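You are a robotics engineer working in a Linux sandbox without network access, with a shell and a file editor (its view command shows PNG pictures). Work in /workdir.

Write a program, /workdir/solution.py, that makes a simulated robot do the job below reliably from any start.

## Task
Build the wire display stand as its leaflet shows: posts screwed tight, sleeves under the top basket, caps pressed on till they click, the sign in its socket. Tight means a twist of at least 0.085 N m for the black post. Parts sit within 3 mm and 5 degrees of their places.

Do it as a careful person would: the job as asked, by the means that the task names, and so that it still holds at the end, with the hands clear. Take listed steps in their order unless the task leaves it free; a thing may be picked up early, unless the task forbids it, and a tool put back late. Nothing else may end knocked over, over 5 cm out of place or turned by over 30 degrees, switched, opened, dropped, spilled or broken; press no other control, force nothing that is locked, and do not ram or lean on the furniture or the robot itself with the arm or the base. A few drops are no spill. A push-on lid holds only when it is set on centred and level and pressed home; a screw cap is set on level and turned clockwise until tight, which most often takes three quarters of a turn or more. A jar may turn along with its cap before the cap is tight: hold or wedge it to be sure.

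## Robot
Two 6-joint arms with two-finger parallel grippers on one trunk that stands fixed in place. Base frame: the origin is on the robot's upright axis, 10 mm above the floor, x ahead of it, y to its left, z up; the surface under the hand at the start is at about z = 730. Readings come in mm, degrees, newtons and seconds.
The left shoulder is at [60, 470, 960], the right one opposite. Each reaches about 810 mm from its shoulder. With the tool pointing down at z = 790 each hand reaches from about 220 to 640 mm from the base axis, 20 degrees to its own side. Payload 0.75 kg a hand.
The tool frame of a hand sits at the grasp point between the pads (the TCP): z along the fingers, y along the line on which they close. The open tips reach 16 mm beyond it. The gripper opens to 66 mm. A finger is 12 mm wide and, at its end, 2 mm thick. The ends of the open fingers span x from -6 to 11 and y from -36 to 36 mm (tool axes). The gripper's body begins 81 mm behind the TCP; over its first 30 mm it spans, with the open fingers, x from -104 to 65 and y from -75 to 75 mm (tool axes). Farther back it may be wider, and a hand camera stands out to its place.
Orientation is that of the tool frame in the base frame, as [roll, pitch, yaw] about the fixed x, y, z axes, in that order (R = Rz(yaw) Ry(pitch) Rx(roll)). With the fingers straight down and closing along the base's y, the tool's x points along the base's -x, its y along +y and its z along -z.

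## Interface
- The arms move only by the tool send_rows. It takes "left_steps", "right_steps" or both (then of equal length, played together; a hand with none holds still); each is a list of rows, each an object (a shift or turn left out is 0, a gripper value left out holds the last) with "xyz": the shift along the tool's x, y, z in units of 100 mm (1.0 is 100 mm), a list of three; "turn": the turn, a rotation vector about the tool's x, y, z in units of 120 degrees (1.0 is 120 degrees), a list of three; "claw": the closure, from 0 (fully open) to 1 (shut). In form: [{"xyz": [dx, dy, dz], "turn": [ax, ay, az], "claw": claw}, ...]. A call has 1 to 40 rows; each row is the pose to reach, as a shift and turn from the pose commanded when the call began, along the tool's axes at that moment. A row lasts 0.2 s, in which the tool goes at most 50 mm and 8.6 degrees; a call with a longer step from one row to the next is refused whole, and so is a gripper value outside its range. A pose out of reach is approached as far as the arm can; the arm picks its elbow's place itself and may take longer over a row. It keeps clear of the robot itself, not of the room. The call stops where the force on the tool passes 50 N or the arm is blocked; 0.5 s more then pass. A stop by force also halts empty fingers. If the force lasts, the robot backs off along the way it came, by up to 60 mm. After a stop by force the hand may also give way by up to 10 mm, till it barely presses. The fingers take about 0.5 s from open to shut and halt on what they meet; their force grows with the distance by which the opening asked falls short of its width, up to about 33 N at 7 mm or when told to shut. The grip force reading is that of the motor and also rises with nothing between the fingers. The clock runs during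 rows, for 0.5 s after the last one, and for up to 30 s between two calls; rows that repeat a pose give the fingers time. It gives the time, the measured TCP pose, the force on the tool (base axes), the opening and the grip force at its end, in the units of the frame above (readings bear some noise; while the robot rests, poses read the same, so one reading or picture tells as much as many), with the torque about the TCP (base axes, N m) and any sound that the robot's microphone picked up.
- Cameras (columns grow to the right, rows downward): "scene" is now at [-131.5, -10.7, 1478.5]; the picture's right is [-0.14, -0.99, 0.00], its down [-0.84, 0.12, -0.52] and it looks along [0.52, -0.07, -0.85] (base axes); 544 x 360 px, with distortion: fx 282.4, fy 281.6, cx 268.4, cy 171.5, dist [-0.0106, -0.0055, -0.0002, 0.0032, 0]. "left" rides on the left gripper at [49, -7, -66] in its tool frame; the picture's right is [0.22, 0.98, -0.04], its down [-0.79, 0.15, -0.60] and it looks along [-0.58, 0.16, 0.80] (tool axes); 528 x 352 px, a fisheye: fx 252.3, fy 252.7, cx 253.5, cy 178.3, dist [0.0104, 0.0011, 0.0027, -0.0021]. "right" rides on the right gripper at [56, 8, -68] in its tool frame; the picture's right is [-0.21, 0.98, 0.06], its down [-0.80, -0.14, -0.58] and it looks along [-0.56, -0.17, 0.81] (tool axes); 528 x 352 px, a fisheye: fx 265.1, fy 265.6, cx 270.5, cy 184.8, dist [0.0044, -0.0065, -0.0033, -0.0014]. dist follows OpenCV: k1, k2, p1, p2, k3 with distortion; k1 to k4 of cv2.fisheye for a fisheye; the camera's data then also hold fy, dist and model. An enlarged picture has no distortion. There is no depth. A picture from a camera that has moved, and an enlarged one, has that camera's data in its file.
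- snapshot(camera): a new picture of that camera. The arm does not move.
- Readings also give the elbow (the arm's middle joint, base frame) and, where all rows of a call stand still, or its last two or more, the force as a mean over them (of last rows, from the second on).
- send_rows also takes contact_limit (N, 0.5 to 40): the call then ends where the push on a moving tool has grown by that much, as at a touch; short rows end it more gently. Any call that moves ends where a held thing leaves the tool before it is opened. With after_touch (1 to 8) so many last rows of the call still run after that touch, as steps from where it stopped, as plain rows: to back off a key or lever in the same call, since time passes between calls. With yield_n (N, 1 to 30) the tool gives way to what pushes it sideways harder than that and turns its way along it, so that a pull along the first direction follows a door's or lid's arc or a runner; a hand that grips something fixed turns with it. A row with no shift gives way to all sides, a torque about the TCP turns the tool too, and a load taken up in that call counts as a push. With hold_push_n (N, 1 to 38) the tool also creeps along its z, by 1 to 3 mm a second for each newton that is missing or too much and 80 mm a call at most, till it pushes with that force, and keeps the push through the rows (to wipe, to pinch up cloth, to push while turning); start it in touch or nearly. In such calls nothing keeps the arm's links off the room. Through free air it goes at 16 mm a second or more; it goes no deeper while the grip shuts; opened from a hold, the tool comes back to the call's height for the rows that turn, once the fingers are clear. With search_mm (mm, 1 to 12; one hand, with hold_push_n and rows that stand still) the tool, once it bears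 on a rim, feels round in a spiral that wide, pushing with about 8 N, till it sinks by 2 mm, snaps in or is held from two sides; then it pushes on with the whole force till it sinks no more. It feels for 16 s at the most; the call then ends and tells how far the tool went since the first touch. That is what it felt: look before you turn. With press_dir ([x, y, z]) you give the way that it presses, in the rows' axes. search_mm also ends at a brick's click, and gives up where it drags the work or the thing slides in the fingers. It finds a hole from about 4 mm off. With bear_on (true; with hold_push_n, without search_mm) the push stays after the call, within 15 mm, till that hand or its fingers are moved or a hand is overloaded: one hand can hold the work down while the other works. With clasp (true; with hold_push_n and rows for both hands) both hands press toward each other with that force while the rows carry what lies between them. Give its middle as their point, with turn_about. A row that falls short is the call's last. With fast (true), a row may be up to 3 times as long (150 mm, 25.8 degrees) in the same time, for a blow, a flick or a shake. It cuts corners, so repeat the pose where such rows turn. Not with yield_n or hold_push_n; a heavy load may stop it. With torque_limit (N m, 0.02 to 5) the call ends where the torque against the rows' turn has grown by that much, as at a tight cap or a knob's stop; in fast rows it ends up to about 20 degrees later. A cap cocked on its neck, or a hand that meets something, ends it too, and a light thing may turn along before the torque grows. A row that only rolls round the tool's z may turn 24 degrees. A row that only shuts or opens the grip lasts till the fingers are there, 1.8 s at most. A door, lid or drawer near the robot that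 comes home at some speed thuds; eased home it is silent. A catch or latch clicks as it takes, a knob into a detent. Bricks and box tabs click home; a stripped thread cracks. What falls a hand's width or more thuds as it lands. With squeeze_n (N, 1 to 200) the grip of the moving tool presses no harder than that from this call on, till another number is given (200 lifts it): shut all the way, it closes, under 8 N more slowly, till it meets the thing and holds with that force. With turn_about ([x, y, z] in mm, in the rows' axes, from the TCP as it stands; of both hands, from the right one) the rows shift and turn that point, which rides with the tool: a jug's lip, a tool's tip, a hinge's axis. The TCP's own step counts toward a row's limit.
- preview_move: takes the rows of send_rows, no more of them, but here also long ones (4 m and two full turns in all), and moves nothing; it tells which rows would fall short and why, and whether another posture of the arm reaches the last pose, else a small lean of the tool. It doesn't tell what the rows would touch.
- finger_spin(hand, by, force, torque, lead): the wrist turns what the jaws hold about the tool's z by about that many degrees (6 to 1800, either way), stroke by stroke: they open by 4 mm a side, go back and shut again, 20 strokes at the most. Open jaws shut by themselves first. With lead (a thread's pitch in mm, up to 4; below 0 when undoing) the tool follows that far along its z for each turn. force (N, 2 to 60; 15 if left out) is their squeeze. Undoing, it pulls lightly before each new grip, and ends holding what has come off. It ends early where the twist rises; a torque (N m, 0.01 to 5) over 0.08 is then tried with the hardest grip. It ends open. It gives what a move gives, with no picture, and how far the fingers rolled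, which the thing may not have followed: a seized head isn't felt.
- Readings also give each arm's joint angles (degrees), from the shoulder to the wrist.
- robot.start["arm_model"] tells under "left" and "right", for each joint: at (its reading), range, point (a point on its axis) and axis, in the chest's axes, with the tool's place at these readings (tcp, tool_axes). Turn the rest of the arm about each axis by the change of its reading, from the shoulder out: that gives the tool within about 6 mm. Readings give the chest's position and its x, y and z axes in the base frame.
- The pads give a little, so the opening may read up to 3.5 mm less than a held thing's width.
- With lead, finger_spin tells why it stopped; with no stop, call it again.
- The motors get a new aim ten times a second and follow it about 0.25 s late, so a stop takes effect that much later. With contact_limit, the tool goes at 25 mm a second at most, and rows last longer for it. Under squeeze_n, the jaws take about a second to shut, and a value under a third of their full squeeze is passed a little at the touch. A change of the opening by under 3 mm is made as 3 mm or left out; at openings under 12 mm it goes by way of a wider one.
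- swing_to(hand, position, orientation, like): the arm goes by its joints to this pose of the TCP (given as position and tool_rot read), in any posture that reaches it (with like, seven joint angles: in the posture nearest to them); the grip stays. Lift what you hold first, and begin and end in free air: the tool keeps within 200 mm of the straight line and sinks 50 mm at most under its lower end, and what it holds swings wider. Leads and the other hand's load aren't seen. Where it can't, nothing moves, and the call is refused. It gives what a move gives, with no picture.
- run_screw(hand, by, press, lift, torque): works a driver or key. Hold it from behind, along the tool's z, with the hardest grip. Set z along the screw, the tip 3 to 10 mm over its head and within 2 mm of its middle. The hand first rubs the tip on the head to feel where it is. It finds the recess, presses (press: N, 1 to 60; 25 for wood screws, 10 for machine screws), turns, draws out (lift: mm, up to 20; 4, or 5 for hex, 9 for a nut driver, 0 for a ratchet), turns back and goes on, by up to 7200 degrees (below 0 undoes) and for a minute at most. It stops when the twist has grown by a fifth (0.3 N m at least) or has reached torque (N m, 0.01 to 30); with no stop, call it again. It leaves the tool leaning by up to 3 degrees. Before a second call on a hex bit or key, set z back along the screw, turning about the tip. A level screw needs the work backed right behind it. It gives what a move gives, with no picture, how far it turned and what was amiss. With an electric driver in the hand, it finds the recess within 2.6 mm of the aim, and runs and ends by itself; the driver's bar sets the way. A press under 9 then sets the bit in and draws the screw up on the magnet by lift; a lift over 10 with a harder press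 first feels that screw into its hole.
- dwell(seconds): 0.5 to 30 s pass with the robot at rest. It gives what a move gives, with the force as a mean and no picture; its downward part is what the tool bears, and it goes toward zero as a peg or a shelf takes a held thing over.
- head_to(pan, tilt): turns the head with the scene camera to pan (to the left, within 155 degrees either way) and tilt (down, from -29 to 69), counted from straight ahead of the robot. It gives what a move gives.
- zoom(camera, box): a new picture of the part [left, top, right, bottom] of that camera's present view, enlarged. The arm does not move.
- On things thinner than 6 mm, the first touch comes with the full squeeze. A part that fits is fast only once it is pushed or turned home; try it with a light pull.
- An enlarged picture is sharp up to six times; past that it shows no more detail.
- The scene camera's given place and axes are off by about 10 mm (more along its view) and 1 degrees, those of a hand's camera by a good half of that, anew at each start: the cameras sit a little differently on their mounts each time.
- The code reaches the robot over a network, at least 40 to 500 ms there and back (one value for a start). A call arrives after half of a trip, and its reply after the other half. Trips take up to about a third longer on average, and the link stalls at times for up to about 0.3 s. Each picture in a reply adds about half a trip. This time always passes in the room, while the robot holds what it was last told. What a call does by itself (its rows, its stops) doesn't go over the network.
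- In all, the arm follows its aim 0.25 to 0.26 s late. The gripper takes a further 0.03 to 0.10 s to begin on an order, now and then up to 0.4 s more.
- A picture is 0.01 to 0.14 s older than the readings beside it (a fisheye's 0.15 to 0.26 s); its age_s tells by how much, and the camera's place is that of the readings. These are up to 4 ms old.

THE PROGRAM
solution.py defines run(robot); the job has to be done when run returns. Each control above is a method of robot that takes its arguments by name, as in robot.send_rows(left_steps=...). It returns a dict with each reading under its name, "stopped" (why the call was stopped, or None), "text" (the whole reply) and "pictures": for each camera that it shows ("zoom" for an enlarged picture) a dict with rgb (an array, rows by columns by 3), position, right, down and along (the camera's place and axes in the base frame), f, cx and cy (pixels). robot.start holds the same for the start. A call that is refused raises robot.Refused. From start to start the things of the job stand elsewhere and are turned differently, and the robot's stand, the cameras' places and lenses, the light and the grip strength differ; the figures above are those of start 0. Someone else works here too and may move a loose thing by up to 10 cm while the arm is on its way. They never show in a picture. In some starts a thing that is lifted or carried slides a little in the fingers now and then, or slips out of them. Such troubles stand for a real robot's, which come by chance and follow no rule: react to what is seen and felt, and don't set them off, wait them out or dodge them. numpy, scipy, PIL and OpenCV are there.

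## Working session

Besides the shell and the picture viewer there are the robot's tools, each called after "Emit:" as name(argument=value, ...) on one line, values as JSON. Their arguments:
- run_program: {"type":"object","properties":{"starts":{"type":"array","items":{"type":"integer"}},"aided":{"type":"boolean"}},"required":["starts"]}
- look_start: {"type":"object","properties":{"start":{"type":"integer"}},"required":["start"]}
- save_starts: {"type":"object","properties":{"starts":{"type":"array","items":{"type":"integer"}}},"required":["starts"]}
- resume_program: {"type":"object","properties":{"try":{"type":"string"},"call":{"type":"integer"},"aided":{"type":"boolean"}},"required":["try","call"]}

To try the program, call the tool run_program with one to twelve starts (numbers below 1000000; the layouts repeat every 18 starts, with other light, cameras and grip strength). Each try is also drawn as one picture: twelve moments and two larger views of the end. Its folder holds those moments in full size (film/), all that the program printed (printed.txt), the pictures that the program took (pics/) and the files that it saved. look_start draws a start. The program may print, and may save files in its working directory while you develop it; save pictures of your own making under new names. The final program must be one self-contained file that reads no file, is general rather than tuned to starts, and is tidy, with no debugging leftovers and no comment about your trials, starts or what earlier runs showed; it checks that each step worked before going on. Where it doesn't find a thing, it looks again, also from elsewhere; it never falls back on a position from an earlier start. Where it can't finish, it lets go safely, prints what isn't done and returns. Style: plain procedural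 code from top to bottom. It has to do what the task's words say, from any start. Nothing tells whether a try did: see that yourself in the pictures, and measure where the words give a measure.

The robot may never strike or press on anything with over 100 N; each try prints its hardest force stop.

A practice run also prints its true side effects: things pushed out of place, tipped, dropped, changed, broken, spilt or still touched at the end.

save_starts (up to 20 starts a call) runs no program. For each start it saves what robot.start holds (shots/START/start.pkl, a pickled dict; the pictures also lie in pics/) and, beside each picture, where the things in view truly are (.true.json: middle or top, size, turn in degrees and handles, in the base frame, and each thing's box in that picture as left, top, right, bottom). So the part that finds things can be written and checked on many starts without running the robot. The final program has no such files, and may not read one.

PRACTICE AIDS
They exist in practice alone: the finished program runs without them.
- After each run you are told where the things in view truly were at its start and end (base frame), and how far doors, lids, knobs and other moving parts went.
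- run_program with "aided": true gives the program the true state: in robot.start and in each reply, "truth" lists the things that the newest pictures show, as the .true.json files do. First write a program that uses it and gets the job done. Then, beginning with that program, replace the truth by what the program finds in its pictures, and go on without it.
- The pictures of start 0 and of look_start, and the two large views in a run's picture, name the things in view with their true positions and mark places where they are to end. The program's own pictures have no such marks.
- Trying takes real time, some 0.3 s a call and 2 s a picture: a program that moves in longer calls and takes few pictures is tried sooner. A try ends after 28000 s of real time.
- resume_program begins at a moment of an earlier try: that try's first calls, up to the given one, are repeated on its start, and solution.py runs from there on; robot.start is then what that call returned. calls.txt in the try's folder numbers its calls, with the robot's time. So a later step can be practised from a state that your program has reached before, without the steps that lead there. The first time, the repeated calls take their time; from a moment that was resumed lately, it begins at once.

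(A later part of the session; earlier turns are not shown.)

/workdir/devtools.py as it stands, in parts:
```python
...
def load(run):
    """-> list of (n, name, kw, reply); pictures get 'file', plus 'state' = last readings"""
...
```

```bash
cd /workdir && cat src/vis.py src/calib.py exp/e11.py
```

```text
# ---------------------------------------------------------------- pictures

# Cross sections of a finger: z, least and most x, inner and outer y from the pad.
FINGER_SECTIONS = np.array([[16.5, -3.5, 8.5, 0, 2.5], [-5, -10, 14, 0, 11], [-55, -26, 27, 4, 31], [-75, -28, 29, 4, 37]])


def middle_pixel(pic):
    return np.array([pic["cx"], pic["cy"]]) - (0.75 if pic.get("model") == "fisheye" else 0.5)


def project(pic, points):
    """Pixels of points given in the camera's frame."""
    x, y, z = points[..., 0], points[..., 1], points[..., 2]
    if pic.get("model") == "fisheye":
        off = np.maximum(np.hypot(x, y), 1e-9)
        angle = np.minimum(np.arctan2(off, z), 1.45)
        gain = angle * np.polyval(np.append(pic["dist"][::-1], 1.0), angle ** 2) / off
    else:
        gain = 1.0 / np.maximum(z, 0.15 * np.hypot(x, y) + 1e-9)
    return np.stack([pic["f"] * gain * x, pic.get("fy", pic["f"]) * gain * y], -1) + middle_pixel(pic)


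def rays(pic, pixels):
    """Unit directions, in the camera's frame, through these pixels."""
    pixels = np.asarray(pixels, float) - middle_pixel(pic)
    x, y = pixels[..., 0] / pic["f"], pixels[..., 1] / pic.get("fy", pic["f"])
    if pic.get("model") != "fisheye":
        return unit(np.stack([x, y, np.ones_like(x)], -1))
    angle = bent = np.maximum(np.hypot(x, y), 1e-9)
    for _ in range(6):
        angle = bent / np.polyval(np.append(pic["dist"][::-1], 1.0), np.minimum(angle, 1.45) ** 2)
    return np.stack([np.sin(angle) * x / bent, np.sin(angle) * y / bent, np.cos(angle)], -1)


def pixels_of(pic, points):
    return project(pic, apply(inverse(pic["pose"]), points))


def points_at_height(pic, pixels, height):
    ways = rays(pic, pixels) @ pic["pose"][:3, :3].T
    return pic["pose"][:3, 3] + ways * (height - pic["pose"][2, 3]) / np.minimum(ways[..., 2:], -1e-3)


def sample(image, pixels, outside=None):
    """The image's values at these pixels; beyond its border, the given value or else the nearest one."""
    flat = np.asarray(pixels, np.float32).reshape(-1, 2)
    padded = np.zeros((-(-max(len(flat), 1) // 1000) * 1000, 2), np.float32)
    padded[:len(flat)] = flat
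    out = cv2.remap(image, padded.reshape(-1, 1000, 2), None, cv2.INTER_LINEAR, borderValue=outside or 0,
                    borderMode=cv2.BORDER_REPLICATE if outside is None else cv2.BORDER_CONSTANT)
    return out.reshape((-1,) + image.shape[2:])[:len(flat)].reshape(np.shape(pixels)[:-1] + image.shape[2:])


def disc(radius):
    return cv2.getStructuringElement(cv2.MORPH_ELLIPSE, (2 * int(radius) + 1,) * 2)


def hidden_pixels(pic, mount):
    """Mask of the hand's own fingers and of the fisheye's dark corners."""
    mask = np.zeros(pic["rgb"].shape[:2], np.uint8)
    if pic.get("model") == "fisheye":
        mask = cv2.circle(mask + 255, (int(pic["cx"]), int(pic["cy"])), 262, 0, -1)
    for side in (1, -1):
        for first, last in zip(FINGER_SECTIONS, FINGER_SECTIONS[1:]):
            points = [[x, side * (pic["width"] / 2 + y), z] for z, least, most, *ys in np.linspace(first, last, 6)
                      for x in np.linspace(least, most, 4) for y in ys]
            pixels = np.round(project(pic, apply(inverse(mount), points))).astype(np.int32)
            cv2.fillConvexPoly(mask, cv2.convexHull(pixels), 255)
    return cv2.dilate(mask, disc(1 + pic["f"] / 150))


def locate_camera(job, pic):
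    arm = job[pic["hand"]]
    pic["tool"] = forward(pic["hand"], pic["q"] + joint_errors(arm["errors"], pic["gravity"], pic["way"]))
    pic["pose"] = pic["tool"] @ arm["mount"]
    pic["hidden"] = hidden_pixels(pic, arm["mount"])
    return pic


def take_picture(job, hand, points=None, least=45):
    """A picture from a hand's camera: the whole view, or enlarged round the given points."""
    arm = job[hand]
    if points is None:
        pic = job["robot"].snapshot(camera=hand)["pictures"][hand]
    else:
        size = np.array(arm["lens"]["rgb"].shape[1::-1])
        pixels = project(arm["lens"], apply(inverse(true_tool(job, hand) @ arm["mount"]), np.reshape(points, (-1, 3))))
        pixels = np.clip(pixels, 0, size)
        half = np.clip(np.ptp(pixels, axis=0).max() / 2 + 12, least, 140)
        middle = np.clip((pixels.min(0) + pixels.max(0)) / 2, half + np.array([30, 0]), size - half - [30, 0])
        pic = job["robot"].zoom(camera=hand, box=[int(v) for v in (*(middle - half), *(middle + half))])["pictures"]["zoom"]
    pic["n"] = job["robot"].n  #dev
    return locate_camera(job, dict(pic, hand=hand, **{key: arm[key] for key in ("q", "way", "gravity", "width")}))


def tints(pic):
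    """The picture's colours as shares of the blue table's, which takes out exposure and colour cast."""
    if "tints" not in pic:
        colours = cv2.GaussianBlur(pic["rgb"].astype(np.float32), (0, 0), 0.6) + 2
        some = colours[::4, ::4][pic["hidden"][::4, ::4] == 0]
        blue = some[(some[:, 2] > 1.17 * some[:, 0]) & (some[:, 2] > 0.95 * some[:, 1]) & (some[:, 2] > 70)]
        if len(blue) < 0.03 * len(some):
            blue = np.percentile(some, 85, axis=0, keepdims=True) * [0.45, 0.6, 0.8]
        pic["tints"] = colours / np.percentile(blue, 60, axis=0).astype(np.float32)
    return pic["tints"]


# ---------------------------------------------------------------- fitting shapes made of round rods to pictures

def moved(frame, rods):
    return np.hstack([apply(frame, rods[:, :3]), apply(frame, rods[:, 3:6]), rods[:, 6:]])


def circle_axes(rods):
    axis = unit(rods[:, 3:6] - rods[:, :3])
    across = unit(np.cross(axis, rods[:, :3] + [1e-4, 2e-4, 0.0]))
    return axis, across, np.cross(axis, across)


def silhouette(pic, rods, fine=1):
    """Mask of the pixels that rods, given in the camera's frame, cover."""
    mask = np.zeros(np.array(pic["rgb"].shape[:2]) * fine, np.uint8)
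    _, across, toward = circle_axes(rods)
    turn = np.linspace(0, 2 * np.pi, 28, endpoint=False)[:, None]
    for one, ring in zip(rods, across[:, None] * np.cos(turn) + toward[:, None] * np.sin(turn)):
        t = np.linspace(0, 1, 2 + int(length(one[3:6] - one[:3]) / 30))[:, None, None]
        points = one[:3] + t * (one[3:6] - one[:3]) + ring * (one[6] + t * (one[7] - one[6]))
        pixels = np.round(((project(pic, points) + 0.5) * fine - 0.5) * 8).astype(np.int32)
        for k in np.nonzero(np.minimum(points[:-1, 0, 2], points[1:, 0, 2]) > 5)[0]:
            cv2.fillConvexPoly(mask, cv2.convexHull(pixels[k:k + 2].reshape(-1, 2)), 255, shift=3)
    return mask


def outline(pic, rods):
    """Points, tangents and outward normals along the contours of rods, as the camera sees them."""
    axis, across, toward = circle_axes(rods)
    span = length(rods[:, 3:6] - rods[:, :3])
    spacing = 2.5 * length(rods[:, :3] + rods[:, 3:6]) / pic["f"]
    slope = (rods[:, 7] - rods[:, 6]) / span
    level = -np.sum(rods[:, :3] * axis, axis=1)
    lean = (rods[:, 6] + slope * level) / np.maximum(-np.sum(rods[:, :3] * toward, axis=1), 1e-6)
    pieces = []
    counts = np.clip(np.round(span / spacing), 0, 70).astype(int)
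    i = np.repeat(np.arange(len(rods)), counts)
    t = np.concatenate([(np.arange(n) + 0.5) / max(n, 1) for n in counts])[:, None]
    s = np.clip(lean[i], -1, 1)[:, None]
    for side in (1.0, -1.0):
        out = side * across[i] * np.sqrt(1 - s ** 2) + toward[i] * s
        points = rods[i, :3] + t * span[i, None] * axis[i] + out * (rods[i, 6:7] + t * (rods[i, 7:8] - rods[i, 6:7]))
        pieces.append((points, unit(axis[i] + out * slope[i, None]), out, np.abs(lean[i]) < 1))
    counts = np.where(rods[:, 6] > 3.0, np.clip(2 * np.pi * rods[:, 6] / spacing, 16, 120), 0).astype(int)
    i = np.repeat(np.arange(len(rods)), counts)
    turn = np.concatenate([2 * np.pi * (np.arange(n) + 0.5) / max(n, 1) for n in counts])[:, None]
    out = across[i] * np.cos(turn) + toward[i] * np.sin(turn)
    for end, sign in ((0, -1.0), (1, 1.0)):
        points = rods[i, 3 * end:3 * end + 3] + out * rods[i, 6 + end, None]
        face_seen, wall_seen = sign * (level[i] - end * span[i]) > 0, np.sin(turn[:, 0]) > lean[i]
        pieces.append((points, np.cross(axis[i], out), out + sign * axis[i], face_seen != wall_seen))
    points, tangents, outward, real = (np.concatenate(piece) for piece in zip(*pieces))
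    normals = unit(np.cross(points, tangents))
    normals *= np.sign(np.sum(normals * outward, axis=1))[:, None]
    return points[real], tangents[real], normals[real]


def contour_pixels(pic, points, tangents, normals):
    """Pixels of contour points, the outward direction there, and the pixels to a millimetre."""
    pixels = project(pic, points)
    along = unit(project(pic, points + 0.1 * tangents) - pixels)
    out = np.stack([-along[:, 1], along[:, 0]], -1)
    gain = np.sum(out * (project(pic, points + 0.1 * normals) - pixels), axis=1) * 10
    return pixels, out * np.sign(gain)[:, None], np.abs(gain)


def visible_outline(pic, rods, hidden):
    """The contour points that stand free of the rods themselves and of the hidden pixels."""
    points, tangents, normals = outline(pic, rods)
    pixels, out, _ = contour_pixels(pic, points, tangents, normals)
    keep = (points[:, 2] > 15) & np.all((pixels > 4) & (pixels < np.array(hidden.shape[::-1]) - 5), axis=1)
    own = silhouette(pic, rods, 2)
    for gap in (1.5, 3.0):
        keep &= sample(own, (pixels + gap * out + 0.5) * 2 - 0.5) < 100
    keep &= (sample(hidden, pixels + 2 * out) < 100) & (sample(hidden, pixels - out) < 100)
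    return points[keep], tangents[keep], normals[keep]


def find_edges(pic, image, points, tangents, normals, reach, contrast=0.03):
    """For each contour point, the plane through the camera and the nearest edge, and that edge's strength.

    In an image with one channel an edge is a rise outward; with more channels it is any change.
    """
    pixels, out, gain = contour_pixels(pic, points, tangents, normals)
    steps = np.arange(-np.ceil(reach) - 1.5, np.ceil(reach) + 1.6, 0.5)
    profile = sample(image, pixels[:, None] + steps[:, None] * out[:, None])
    rise = (profile[:, 4:] + profile[:, 3:-1] - profile[:, 1:-3] - profile[:, :-4]) / 3
    rise = length(rise) if rise.ndim == 3 else rise
    before, here, after = rise[:, :-2], rise[:, 1:-1], rise[:, 2:]
    peak = (here >= before) & (here > after) & (here > contrast)
    best = np.argmax(peak * np.sqrt(np.abs(here)) * np.exp(-0.5 * (steps[3:-3] / (0.8 * reach)) ** 2), axis=1)
    row = np.arange(len(points))
    a, b, c = before[row, best], here[row, best], after[row, best]
    offset = steps[3:-3][best] + 0.25 * np.clip((a - c) / np.minimum(a - 2 * b + c, -1e-9), -1, 1)
    planes = unit(np.cross(rays(pic, pixels + offset[:, None] * out), tangents))
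    planes *= (np.sign(np.sum(planes * normals, axis=1)) * gain)[:, None]
    return planes, peak[row, best] * np.clip(b / (3 * contrast), 0, 1)


def fit_shape(pic, image, rods, frame, doubt, reaches, hidden=None, start=None):
    """Move a shape from its expected pose (frame, in the camera's) till its contours lie on the image's edges.

    doubt is the covariance of that pose: turns, then shifts, in the shape's own axes. Returns the pose
    found, what the picture alone tells of it (an inverse covariance), and how many points found their edge.
    """
    expected, frame = frame, frame if start is None else start
    trust = np.linalg.inv(doubt)
    blur = max(0.5, pic["f"] / length(frame[:3, 3]) * 0.12)
    for turn, reach in enumerate(reaches):
        if turn in (0, len(reaches) - 2):
            points, tangents, normals = visible_outline(pic, moved(frame, rods), pic["hidden"] if hidden is None else hidden)
            if len(points) < 10:
                return {"pose": expected, "told": np.zeros((6, 6)), "share": 0.0, "count": 0}
            local = apply(inverse(frame), points), tangents @ frame[:3, :3], normals @ frame[:3, :3]
        planes, found = find_edges(pic, image, apply(frame, local[0]), local[1] @ frame[:3, :3].T,
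                                   local[2] @ frame[:3, :3].T, max(reach, 3 * blur))
        swell = 0.0
        for spread in np.maximum(reach * np.array([0.7, 0.4, 0.25]), blur):
            error = np.sum(planes * apply(frame, local[0]), axis=1) + swell
            weight = found / (1 + (error / spread) ** 2) ** 2 / (1 + 4 * spread ** 2)
            turned = planes @ frame[:3, :3]
            slopes = np.hstack([np.radians(np.cross(local[0], turned)), turned, np.ones((len(error), 1))])
            told, pull = slopes.T @ (slopes * weight[:, None]), slopes.T @ (weight * error)
            told[6, 6] += 2.0 / blur ** 2
            change = inverse(expected) @ frame
            pull += np.append(trust @ np.append(vector_of(change[:3, :3]), change[:3, 3]), 2.0 / blur ** 2 * swell)
            step = -np.linalg.solve(told + np.pad(trust, (0, 1)), pull)
            frame = frame @ pose(rot_of(step[:3]), step[3:6])
            swell += step[6]
    good = found * (np.abs(np.sum(planes * apply(frame, local[0]), axis=1) + swell) < 1.6 * blur)
    pic.setdefault("dbg", []).append((project(pic, apply(frame, local[0])), good > 0, swell))  #dev
    return {"pose": frame, "told": told[:6, :6] - np.outer(told[:6, 6], told[6, :6]) / told[6, 6],
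            "share": good.mean(), "count": good.sum()}


def doubt_of(degrees, millimetres):
    return np.diag(np.append(np.broadcast_to(degrees, 3), np.broadcast_to(millimetres, 3)) ** 2.0)


# ---------------------------------------------------------------- looking

CLEAR_SIGHT = unit([-0.37, 0.0, 0.93])      # from the camera, in the tool's axes: past the fingertips
PARKED = np.array([30.0, -30.0, 130.0, 0.0, 55.0, 0.0])


def park(job, hand):
    if np.abs(true_joints(job, hand) - PARKED).max() > 8:
        travel(job, hand, PARKED)


def viewpoints(job, hand, target, distances, rolls=(0,), margin=22.0, ignore=()):
    """Joint angles from which a hand's camera has the target in clear sight, and the camera's places there."""
    heading, tilt, roll, distance = grid(np.arange(-60, 61, 15), np.arange(-20, 61, 10), rolls, distances).T
    rots = tool_rot(bearing(hand, target) + heading, tilt, roll)
    cameras = target - distance[:, None] * (rots @ CLEAR_SIGHT)
    q = joints_for(hand, pose(rots, cameras - rots @ job[hand]["mount"][:3, 3]))
    good = np.abs(q[:, 4]) > 12
    q, cameras = q[good], cameras[good]
    good = free_room(job, hand, q, hand_balls(job, hand), obstacles(job)) > margin
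    if job["surveyed"]:
        sight = target + unit(cameras - target)[:, None] * np.arange(30.0, min(distances), 8.0)[:, None]
        seen = good & (ball_gaps(np.insert(sight, 3, 0.0, axis=-1), obstacles(job, ignore)).min(-1) > 8)
        good = seen if seen.any() else good
    return q[good], cameras[good]


def face(job, hand, target, distances=(200, 250, 300, 360, 440), avoid=(), ignore=()):
    """Turn a hand's camera on a point, from steeply above if it can, and from elsewhere than the places to avoid."""
    q, cameras = viewpoints(job, hand, target, distances, (-60, 0, 60), ignore=ignore)
    if not len(q):
        raise Trouble("the %s hand finds no place to look from" % hand)
    cost = length(cameras - target) / 100 - 4 * unit(cameras - target)[:, 2] + length(q - true_joints(job, hand)) / 120
    for place in avoid:
        cost += 4 * np.exp(-length(unit(cameras - target) - unit(place - target)) ** 2 / 0.15)
    travel(job, hand, q[np.argmin(cost)])
    return cameras[np.argmin(cost)]


def search_shelf(pic, rods, frames, hidden, blurs):
    """Among guessed poses (in the camera's frame) and their offspring, the one that lays the rods best on dark lines."""
    chance = np.random.default_rng(1)
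    seen = (hidden == 0).astype(np.float32)
    dark = np.clip(0.9 - tints(pic).max(-1), 0, 1) * seen
    for blur in blurs:
        points = points_along(rods[(rods[:, 6] > 1.5) | (blur < 4)], max(12.0, 2.2 * blur))
        sigma = blur * pic["f"] / np.median(length(frames[:, :3, 3]))
        fine, wide = (cv2.GaussianBlur(dark, (0, 0), s) / (cv2.GaussianBlur(seen, (0, 0), s) + 1e-3) for s in (sigma, 3 * sigma))
        lines = (fine - wide) * seen
        scores = np.concatenate([sample(lines, project(pic, apply(some, points[:, :3])), 0) @ (points[:, 3] * points[:, 4])
                                 for some in np.array_split(frames, 1 + len(frames) // 2000)])
        best = frames[np.argsort(-scores)[:40]]
        parents = np.repeat(best, 30, axis=0)
        noise = chance.normal(size=(len(parents), 7)) * blur
        frames = np.vstack([best, shift(0.5 * noise[:, :3] + 1.5 * noise[:, 3:4] * unit(parents[:, :3, 3]))
                            @ parents @ pose(rot_of(noise[:, 4:] * [0.3, 0.3, 0.35]))])
    return best[0]


def fit_shelf(job, pic, kind, frame, reaches=(5, 3, 2, 1.5, 1.5), hidden=None):
    return fit_shape(pic, tints(pic).max(-1), rods_of(job, kind), frame, doubt_of(5, 20), reaches, hidden)


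def shelves_in(job, pic):
    """Search a whole picture for the two wire shelves and tell the base from the basket."""
    x, y, yaw = grid(np.arange(340, 740, 9), np.arange(-330, 330, 9), np.arange(-180, 0, 7.5)).T
    guesses = inverse(pic["pose"]) @ pose(rot_z(yaw), np.stack([x, y, np.full_like(x, job["table"] + 9)], -1))
    hidden, found = cv2.dilate(pic["hidden"], disc(10)), []
    for _ in range(2):
        frame = search_shelf(pic, rods_of(job, "basket"), guesses, hidden, (7, 6, 5, 4, 3, 2.5, 2, 1.5))
        found.append({"basket": fit_shelf(job, pic, "basket", frame),
                      "base": fit_shelf(job, pic, "base", frame @ shift(-UP * SHELF_HEIGHT * job["scale"]))})
        corners = project(pic, apply(frame, np.vstack([CORNERS * 1.1, CORNERS * 1.1 + 24 * UP])))
        cv2.fillConvexPoly(hidden, cv2.convexHull(corners.astype(np.int32)), 255)
    pairs = [{"base": first["base"], "basket": second["basket"]} for first, second in (found, found[::-1])]
    return max(pairs, key=lambda pair: pair["base"]["share"] + pair["basket"]["share"])


# ---------------------------------------------------------------- finding out how arms and cameras truly stand
#
# The unknowns are, for each arm, 18 joint errors and its camera's turn and shift; then the kit's scale,
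# the table's height, and x, y and yaw of the base and of the basket.

ARM_DOUBT = np.array([1.5, 1.5, 1.5, 3, 3, 3, 0.001, 0.1, 0.1, 0.3, 0.3, 0.3] + [0.08] * 6 + [0.6] * 3 + [5.0] * 3)
FIRST_DOUBT = np.concatenate([ARM_DOUBT, ARM_DOUBT, [0.03, 12.0], np.full(6, 200.0)])
FIRST_UNKNOWN = {"left": 0, "right": 24, "scale": 48, "table": 49, "base": 50, "basket": 53}


def use_unknowns(job, unknowns):
    job.update(unknowns=unknowns, scale=unknowns[FIRST_UNKNOWN["scale"]], table=unknowns[FIRST_UNKNOWN["table"]])
    for hand in HANDS:
        own = unknowns[FIRST_UNKNOWN[hand]:][:24]
        job[hand].update(errors=own[:18], mount=job[hand]["told_mount"] @ pose(rot_of(own[18:21]), own[21:]))
    for kind in ("base", "basket"):
        x, y, yaw = unknowns[FIRST_UNKNOWN[kind]:][:3]
        job[kind]["pose"] = pose(rot_z(yaw), [x, y, job["table"]])


def sighting_slopes(job, hand, kind, q, gravity, way):
    """The camera's pose, and how each unknown turns and shifts a shelf's seen pose against its supposed one."""
    tool, points, axes = chain(hand, q + joint_errors(job[hand]["errors"], gravity, way))
    camera, place = tool @ job[hand]["mount"], job[kind]["pose"][:3, 3]
    by_joint = np.hstack([axes, np.radians(np.cross(axes, place - points))]).T
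    own_axes = camera[:3, :3]
    slopes = np.zeros((6, len(FIRST_DOUBT)))
    slopes[:, FIRST_UNKNOWN[hand]:][:, :24] = np.hstack([
        by_joint, by_joint * gravity, by_joint * way,
        np.vstack([own_axes, np.radians(np.cross(own_axes.T, place - camera[:3, 3])).T]),
        np.vstack([np.zeros((3, 3)), own_axes])])
    slopes[3:, FIRST_UNKNOWN["scale"]] = (place - camera[:3, 3]) / job["scale"]
    slopes[5, FIRST_UNKNOWN["table"]] = -1.0
    slopes[[3, 4, 2], FIRST_UNKNOWN[kind] + np.arange(3)] = -1.0
    return camera, slopes


def solve_unknowns(job, first_guess, sightings):
    """Fit the unknowns to all sightings of the shelves. Returns their covariance."""
    for loose in (100.0, 30.0, 10.0, 5.0, 4.0, 4.0):
        normal = np.diag(FIRST_DOUBT ** -2.0)
        pull = normal @ (job["unknowns"] - first_guess)
        for pic, kind, fit, scale in sightings:
            camera, slopes = sighting_slopes(job, pic["hand"], kind, pic["q"], pic["gravity"], pic["way"])
            seen = camera @ pose(fit["pose"][:3, :3], fit["pose"][:3, 3] * job["scale"] / scale)
            error = np.roll(pose_gap(seen, job[kind]["pose"]), 3)
            to_world = np.kron(np.eye(2), seen[:3, :3])
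            doubt = 4 * np.linalg.inv(fit["told"] + 1e-4 * np.eye(6)) + doubt_of(0.08, 0.35)
            weight = to_world @ np.linalg.inv(doubt * (9 if pic.get("model") == "fisheye" else 1)) @ to_world.T
            fit["error"] = error  #dev
            weight /= 1 + error @ weight @ error / loose ** 2
            normal += slopes.T @ weight @ slopes
            pull += slopes.T @ weight @ error
        use_unknowns(job, job["unknowns"] - np.linalg.solve(normal, pull))
    return np.linalg.inv(normal)


def find_shelves(job):
    """Look over the table till base and basket are both found. Returns those first sightings."""
    places = []
    for hand, y in (("left", 40), ("left", -60), ("right", 0), ("right", 80), ("left", 160), ("right", -160)):
        park(job, OTHER[hand])
        places.append(face(job, hand, np.array([520.0, y, job["table"]]), (380, 430, 480), places))
        pic = take_picture(job, hand)
        job["views"].append(pic)
        fits = shelves_in(job, pic)
        note(job, "shelves", [(round(fit["share"], 2), int(fit["count"])) for fit in fits.values()])  #dev
        if all(fit["share"] > 0.55 and fit["count"] > 120 for fit in fits.values()):
            for kind, fit in fits.items():
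                if yaw_of(pic["pose"] @ fit["pose"]) > 0:
                    fit.update(fit_shelf(job, pic, kind, fit["pose"] @ pose(rot_z(180.0))))
                seen = pic["pose"] @ fit["pose"]
                job["unknowns"][FIRST_UNKNOWN[kind]:][:3] = seen[0, 3], seen[1, 3], yaw_of(seen)
            use_unknowns(job, job["unknowns"])
            return [(pic, kind, fit, job["scale"]) for kind, fit in fits.items()]
    raise Trouble("the base and the basket are not to be seen")


def calibrate(job):
    """Look at the shelves from the poses that are least well known, till both arms' errors are found."""
    sightings = find_shelves(job)
    first_guess = job["unknowns"].copy()
    doubt = solve_unknowns(job, first_guess, sightings)
    chance = np.random.default_rng(2)
    for hand in HANDS:
        park(job, OTHER[hand])
        good_views = 0
        for view in range(20):
            kind = ("basket", "base")[view % 2]
            options = viewpoints(job, hand, job[kind]["pose"][:3, 3], (250, 290, 340, 390), np.arange(-120, 121, 40),
                                 45.0 if good_views < 4 else 22.0)[0]
            options = chance.permutation(options[np.abs(options[:, 3]) < 70])[:40]
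            if not len(options):
                continue
            slopes = np.array([sighting_slopes(job, hand, kind, q, gravity_torques(hand, q), np.sign(q - job[hand]["q"]))[1]
                               for q in options]) / np.array([0.15] * 3 + [0.5] * 3)[:, None]
            gains = np.linalg.slogdet(np.eye(6) + slopes @ doubt @ np.swapaxes(slopes, 1, 2))[1]
            travel(job, hand, options[np.argmax(gains)])
            job["views"].append(take_picture(job, hand))
            pic = take_picture(job, hand, outer_points(job, job[kind]), 135 if good_views < 3 else 100)
            before = len(sightings)
            for shelf in ("base", "basket"):
                slopes = sighting_slopes(job, hand, shelf, pic["q"], pic["gravity"], pic["way"])[1]
                spread = 2 * slopes @ doubt @ slopes.T + doubt_of(0.3, 1.5)
                noise = chance.multivariate_normal(np.zeros(6), spread, 3000)
                frame = job[shelf]["pose"]
                guesses = inverse(pic["pose"]) @ pose(rot_of(noise[:, :3]) @ frame[:3, :3], frame[:3, 3] + noise[:, 3:])
                blurs = (6, 5, 4, 3, 2, 1.5) if np.trace(spread[3:, 3:]) > 50 else (2.5, 1.5)
                fit = fit_shelf(job, pic, shelf, search_shelf(pic, rods_of(job, shelf), guesses, pic["hidden"], blurs))
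                if fit["share"] > 0.7 and fit["count"] > 250:
                    sightings.append((pic, shelf, fit, job["scale"]))
            doubt = solve_unknowns(job, first_guess, sightings)
            good_views += len(sightings) > before
            if good_views == 10:
                break
        errors = np.array([fit["error"] for pic, _, fit, _ in sightings if pic["hand"] == hand and not pic.get("model")])  #dev
        note(job, "cal", hand, view + 1, len(errors), np.sqrt(np.mean(errors ** 2, 0)), job[hand]["errors"][:6])  #dev
        if good_views < 6:
            raise Trouble("the %s camera does not see the shelves well enough" % hand)

def run(robot):
    job = new_job(robot)
    for hand in HANDS:
        swing(job, hand, PARKED)
    calibrate(job)
    mark(job,'cal')
    by=job['base']['pose'][1,3]; z=job['table']
    for hand,pts in (('right',[(340,by-130),(350,by-290),(500,by-200),(500,by-320),(660,by-300),(660,by-190)]),('left',[(330,by+20),(430,by+230),(600,by+230)])):
        park(job,OTHER[hand])
        for x,y in pts:
            face(job,hand,np.array([x,y,z])); job['views'].append(take_picture(job,hand))
    mark(job,'end')
    note(job,job['scale'],job['unknowns'][49:])
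```

```bash
cd /workdir && cat devtools.py sheet.py tools_log.py tmp/maps.py; ls exp runs tmp | head -150
```

```text
import pickle,glob,numpy as np
from PIL import Image
np.set_printoptions(suppress=True,linewidth=200,precision=2)
def load(run):
    """-> list of (n, name, kw, reply); pictures get 'file', plus 'state' = last readings"""
    d=glob.glob(f'/workdir/runs/{run}')[0]
    log=pickle.load(open(d+'/log.pkl','rb'))
    files=sorted([f for f in glob.glob(d+'/pics/*.png') if not f.split('/')[-1].startswith('000_')],key=lambda f:int(f.split('/')[-1].split('_')[0]))
    k=0; pics={}; state=None
    for n,name,kw,r in log:
        if 'left_position' in r: state=r
        for c,p in r.get('pictures',{}).items():
            p['state']=state; p['cam']=kw.get('camera',c); p['truth']=r.get('truth')
            if n==0: p['file']=d+f'/pics/000_{c}.png'; pics[c]=p
            else:
                p['file']=files[k] if k<len(files) else None; k+=1; pics[n]=p
    return log,pics
def rgb(p): return np.array(Image.open(p['file']).convert('RGB'))
import sys,glob
from devtools import *
from PIL import Image,ImageDraw
run=sys.argv[1]; cols=int(sys.argv[2]); w=int(sys.argv[3]); ids=sys.argv[4:]
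log,pics=load(run); ims=[]
if len(ids)==1 and '-' in ids[0]:
    a,b=map(int,ids[0].split('-')); ids=[str(n) for n in pics if isinstance(n,int) and a<=n<=b]
for i in ids:
    im=Image.open(pics[int(i)]['file']).convert('RGB')
    im=im.resize((w,int(im.size[1]*w/im.size[0])),Image.LANCZOS); ImageDraw.Draw(im).text((3,3),i+' '+pics[int(i)]['cam'],fill=(255,255,0)); ims.append(im)
h=max(im.size[1] for im in ims); W=Image.new('RGB',(w*cols,h*((len(ims)+cols-1)//cols)))
for j,im in enumerate(ims): W.paste(im,((j%cols)*w,(j//cols)*h))
W.save('tmp/s.png')
import pickle,sys,numpy as np
np.set_printoptions(suppress=True,linewidth=200)
run=sys.argv[1]; a=int(sys.argv[2]); b=int(sys.argv[3])
log=pickle.load(open(f'runs/{run}/log.pkl','rb'))
std={'text','t','truth','pictures','chest position','chest axes','head pan, tilt','arm_model','taken'}
for n,name,kw,r in log:
    if a<=n<=b and name not in('zoom','snapshot'):
        hs=[h for h in('left','right') if h+'_steps' in kw or kw.get('hand')==h]
        o={k:v for k,v in r.items() if k not in std and not k.startswith(('left_','right_')) and 'joints allow' not in k and v is not None}
        print(n,name,{k:(len(v) if k.endswith('steps') else v) for k,v in kw.items() if k not in('position','orientation','like','hand')},'t',r.get('t'),*[f"{h[0]} p{r[h+'_position']} q{np.delete(r[h+'_joint angles'],2).tolist()} F{r[h+'_wrist_force']} M{r[h+'_ft_torque']} w{r[h+'_width']} g{r[h+'_grip_force']}".replace(', ',',') for h in hs if h+'_position' in r],o)
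import json,glob,numpy as np,cv2,sys
def things(s):
    out=[]
    for f in glob.glob(f'/workdir/shots/{s}/pics/*.true.json'):
        d=json.load(open(f))
        for t in (d if isinstance(d,list) else d.get('things',d)):
            if not any(o['name']==t['name'] and np.allclose(o.get('centre',0),t.get('centre',0),atol=3) for o in out): out.append(t)
    return out
if __name__=='__main__':
  k=0.55; W,H=int(960*k),int(500*k)
  def px(p): return (int((480-p[1])*k),int((780-p[0])*k))
  tiles=[]
  for s in range(18):
    im=np.full((H,W,3),255,np.uint8)
    for sy in (470,-470):
        for r,c in ((550,(0,160,0)),(690,(200,200,200))): cv2.circle(im,px((60,sy)),int(r*k),c,1)
    cv2.line(im,px((287,480)),px((287,-480)),(255,0,0),1); cv2.line(im,px((287,0)),px((780,0)),(220,220,220),1)
    n=0
    for t in things(s):
        if 'centre' not in t: continue
        c=np.array(t['centre'][:2]); a=np.radians(t['yaw']); R=np.array([[np.cos(a),-np.sin(a)],[np.sin(a),np.cos(a)]])
        nm=t['name']
        if nm in('post cap','tapered sleeve','black post'):
            n+=nm!='black post'
            cv2.circle(im,px(c),int(t['size'][0]/2*k),{'post cap':(0,0,255),'tapered sleeve':(150,150,150),'black post':(0,0,0)}[nm],-1)
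        else:
            P=np.array([px(c+R@(np.array(t['size'][:2])/2*q)) for q in ((1,1),(1,-1),(-1,-1),(-1,1))])
            col={'stand base':(0,0,0),'top basket':(200,0,200),'price sign':(0,0,255)}.get(nm,(0,140,220))
            cv2.polylines(im,[P],True,col,1)
            if col==(0,140,220): cv2.putText(im,nm.split()[-1],px(c),0,0.35,col)
    cv2.putText(im,f'{s} ({n})',(3,15),0,0.5,(0,0,0)); cv2.rectangle(im,(0,0),(W-1,H-1),(0,0,0),1)
    tiles.append(im)
  cv2.imwrite('/workdir/tmp/s.png',np.vstack([np.hstack(tiles[i:i+3]) for i in range(0,18,3)]))
exp:
e1.py
e10.py
e11.py
e2.py
e3.py
e4.py
e5.py
e6.py
e7.py
e8.py
e9.py
m0.py
m1.py

runs:
002_start0
003_start1
003_start1005
003_start18
004_start1
005_start0
006_start0
007_start0
007_start1
007_start3
007_start6
008_start0
009_start0
010_start0
010_start6
011_start0
012_start0
013_start0
014_start0
015_start0
016_start0
017_start0
018_start0

tmp:
P.pkl
a.py
b.py
c.py
cmd_.py
d.py
d2.py
e.py
f.py
fing.py
fits0.pkl
fits1.pkl
g.py
h.py
i.py
k.py
lib.py
maps.py
model0.py
s.png
s1.png
sheet0.png
sheet1.png
t1.py
```

View /workdir/start0/pics/000_scene.png

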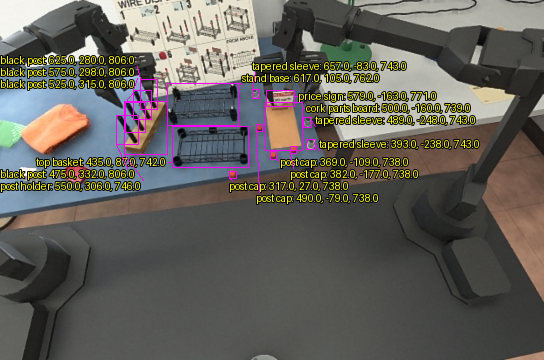

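Emit:
run_program(starts=[0,1], aided=true)

```text
start 0: the program ran to its end; ended at 151 s after 104 calls; force stops 0; side effects: none; picture: runs/020_start0/film.png
truly, at the start (base frame, mm): stand base middle [617.0, 105.0, 762.0], turned -95.0 degrees; top basket middle [435.0, 87.0, 742.0], turned -96.0 degrees; price sign middle [579.0, -163.0, 771.0], turned -92.0 degrees; tapered sleeve middle [393.0, -238.0, 743.0], turned 59.0 degrees; tapered sleeve middle [489.0, -248.0, 743.0], turned 120.0 degrees; tapered sleeve middle [657.0, -83.0, 743.0], turned -72.0 degrees; black post middle [475.0, 332.0, 806.0], turned 163.0 degrees; post cap middle [369.0, -109.0, 738.0], turned 70.0 degrees; black post middle [525.0, 315.0, 806.0], turned -45.0 degrees; post cap middle [382.0, -177.0, 738.0], turned 98.0 degrees; black post middle [575.0, 298.0, 806.0], turned -35.0 degrees; post cap middle [317.0, 27.0, 738.0], turned 90.0 degrees; black post middle [625.0, 280.0, 806.0], turned -4.0 degrees; post cap middle [490.0, -79.0, 738.0], turned 46.0 degrees; post holder middle [550.0, 306.0, 746.0], turned -109.0 degrees; cork parts board middle [500.0, -160.0, 739.0], turned -92.0 degrees
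truly, at the end (base frame, mm): stand base middle [617.0, 105.0, 762.0], turned -95.0 degrees; top basket middle [435.0, 87.0, 742.0], turned -96.0 degrees; price sign middle [579.0, -163.0, 771.0], turned -92.0 degrees; tapered sleeve middle [393.0, -238.0, 743.0], turned 59.0 degrees; tapered sleeve middle [489.0, -248.0, 743.0], turned 120.0 degrees; tapered sleeve middle [657.0, -83.0, 743.0], turned -72.0 degrees; tapered sleeve middle [645.0, -197.0, 743.0], turned -69.0 degrees; black post middle [475.0, 332.0, 806.0], turned 163.0 degrees; post cap middle [369.0, -109.0, 738.0], turned 70.0 degrees; black post middle [525.0, 315.0, 806.0], turned -45.0 degrees; post cap middle [382.0, -177.0, 738.0], turned 98.0 degrees; black post middle [575.0, 298.0, 806.0], turned -35.0 degrees; post cap middle [317.0, 27.0, 738.0], turned 90.0 degrees; black post middle [625.0, 280.0, 806.0], turned -4.0 degrees; post cap middle [490.0, -79.0, 738.0], turned 46.0 degrees; post holder middle [550.0, 306.0, 746.0], turned -109.0 degrees
real 135 s, cpu 14 s

start 1: the program ran to its end; ended at 122 s after 94 calls; force stops 0; side effects: none; picture: runs/020_start1/film.png
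truly, at the start (base frame, mm): stand base middle [626.0, 73.0, 767.0], turned -102.0 degrees; top basket middle [462.0, 99.0, 746.0], turned -101.0 degrees; price sign middle [552.0, -181.0, 776.0], turned -109.0 degrees; tapered sleeve middle [440.0, -232.0, 747.0], turned 57.0 degrees; tapered sleeve middle [702.0, -142.0, 747.0], turned -108.0 degrees; tapered sleeve middle [621.0, -171.0, 747.0], turned -23.0 degrees; tapered sleeve middle [358.0, -43.0, 747.0], turned -133.0 degrees; black post middle [454.0, 291.0, 811.0], turned -5.0 degrees; post cap middle [513.0, -205.0, 746.0], turned -127.0 degrees; black post middle [505.0, 308.0, 811.0], turned 137.0 degrees; post cap middle [517.0, -164.0, 746.0], turned -52.0 degrees; black post middle [555.0, 325.0, 811.0], turned -111.0 degrees; post cap middle [347.0, -237.0, 743.0], turned 103.0 degrees; black post middle [606.0, 342.0, 811.0], turned 62.0 degrees; post cap middle [361.0, -202.0, 743.0], turned 51.0 degrees; cork parts board middle [477.0, -154.0, 744.0], turned -109.0 degrees
truly, at the end (base frame, mm): stand base middle [626.0, 73.0, 767.0], turned -102.0 degrees; top basket middle [462.0, 99.0, 746.0], turned -101.0 degrees; price sign middle [552.0, -181.0, 776.0], turned -109.0 degrees; tapered sleeve middle [702.0, -142.0, 747.0], turned -108.0 degrees; tapered sleeve middle [621.0, -171.0, 747.0], turned -23.0 degrees; tapered sleeve middle [358.0, -43.0, 747.0], turned -133.0 degrees; black post middle [454.0, 291.0, 811.0], turned -5.0 degrees; post cap middle [513.0, -205.0, 746.0], turned -127.0 degrees; black post middle [505.0, 308.0, 811.0], turned 137.0 degrees; post cap middle [517.0, -164.0, 746.0], turned -52.0 degrees; black post middle [555.0, 325.0, 811.0], turned -111.0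 degrees; black post middle [606.0, 342.0, 811.0], turned 62.0 degrees; post cap middle [361.0, -202.0, 743.0], turned 51.0 degrees; post holder middle [530.0, 316.0, 750.0], turned -71.0 degrees; folded orange t-shirt middle [632.0, 526.0, 764.0]; folded orange t-shirt middle [638.0, 533.0, 744.0]
real 113 s, cpu 12 s
```

```bash
cd /workdir && cat runs/020_start*/notes.txt; python - <<'E'
from devtools import *
log,pics=load('020_start1')
print([n for n,p in pics.items() if p.get('model')])
E
python sheet.py 020_start1 3 528 77-94
```

```text
4 shelves [(0.77, 395), (0.93, 530)]
36 cal left 10 16 [0.29 1.72 0.07 0.26 0.28 1.57] [ 0.01 -0.35  0.68 -0.05 -0.96  3.38]
79 cal right 12 17 [0.15 0.19 0.11 1.13 8.69 0.35] [ 0.01  0.06 -0.09  0.79 -1.41  0.34]
79 MARK cal
104 MARK end
104 0.96 [730.4  619.14 107.78 -94.73 436.2   89.2  -95.86]
4 shelves [(0.78, 477), (0.85, 525)]
36 cal left 10 15 [0.18 0.24 0.12 0.59 0.76 0.69] [ 0.06 -0.05 -0.18 -5.87 -0.88 -0.  ]
71 cal right 10 16 [0.31 0.36 0.27 0.91 0.46 0.66] [-0.78  0.04 -0.16  2.24 -0.81 -2.01]
71 MARK cal
94 MARK end
94 0.97 [ 734.86  629.51   74.98 -102.21  466.26  102.04 -101.11]
['scene', 'right', 'left', 4, 6, 9, 12, 15, 19, 22, 26, 29, 32, 35, 41, 44, 47, 50, 53, 57, 61, 64, 67, 70, 74, 76, 78, 80, 82, 84, 90, 92, 94]
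```

View /workdir/tmp/s.png

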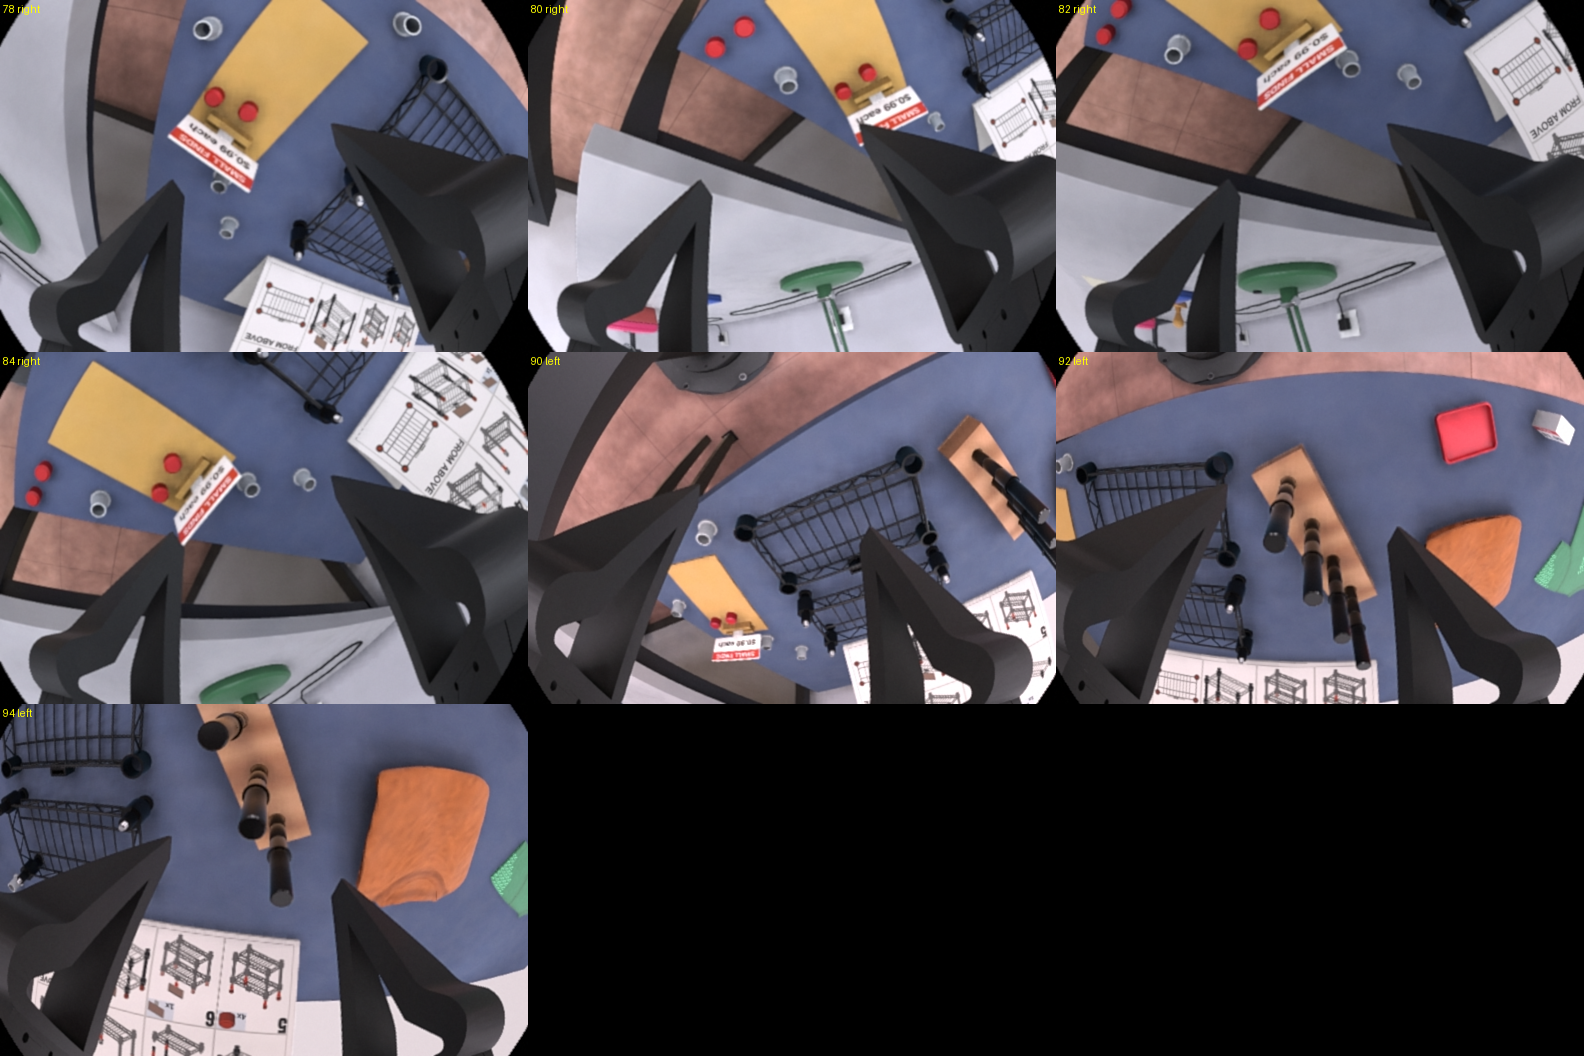

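```bash
cd /workdir && python sheet.py 011_start0 5 330 1-200 && cp tmp/s.png tmp/s1.png && python sheet.py 005_start0 6 270 1-200; python -c "
from PIL import Image
print(Image.open('tmp/s.png').size,Image.open('tmp/s1.png').size)"
```

```text
(1620, 1890) (1650, 1320)
```

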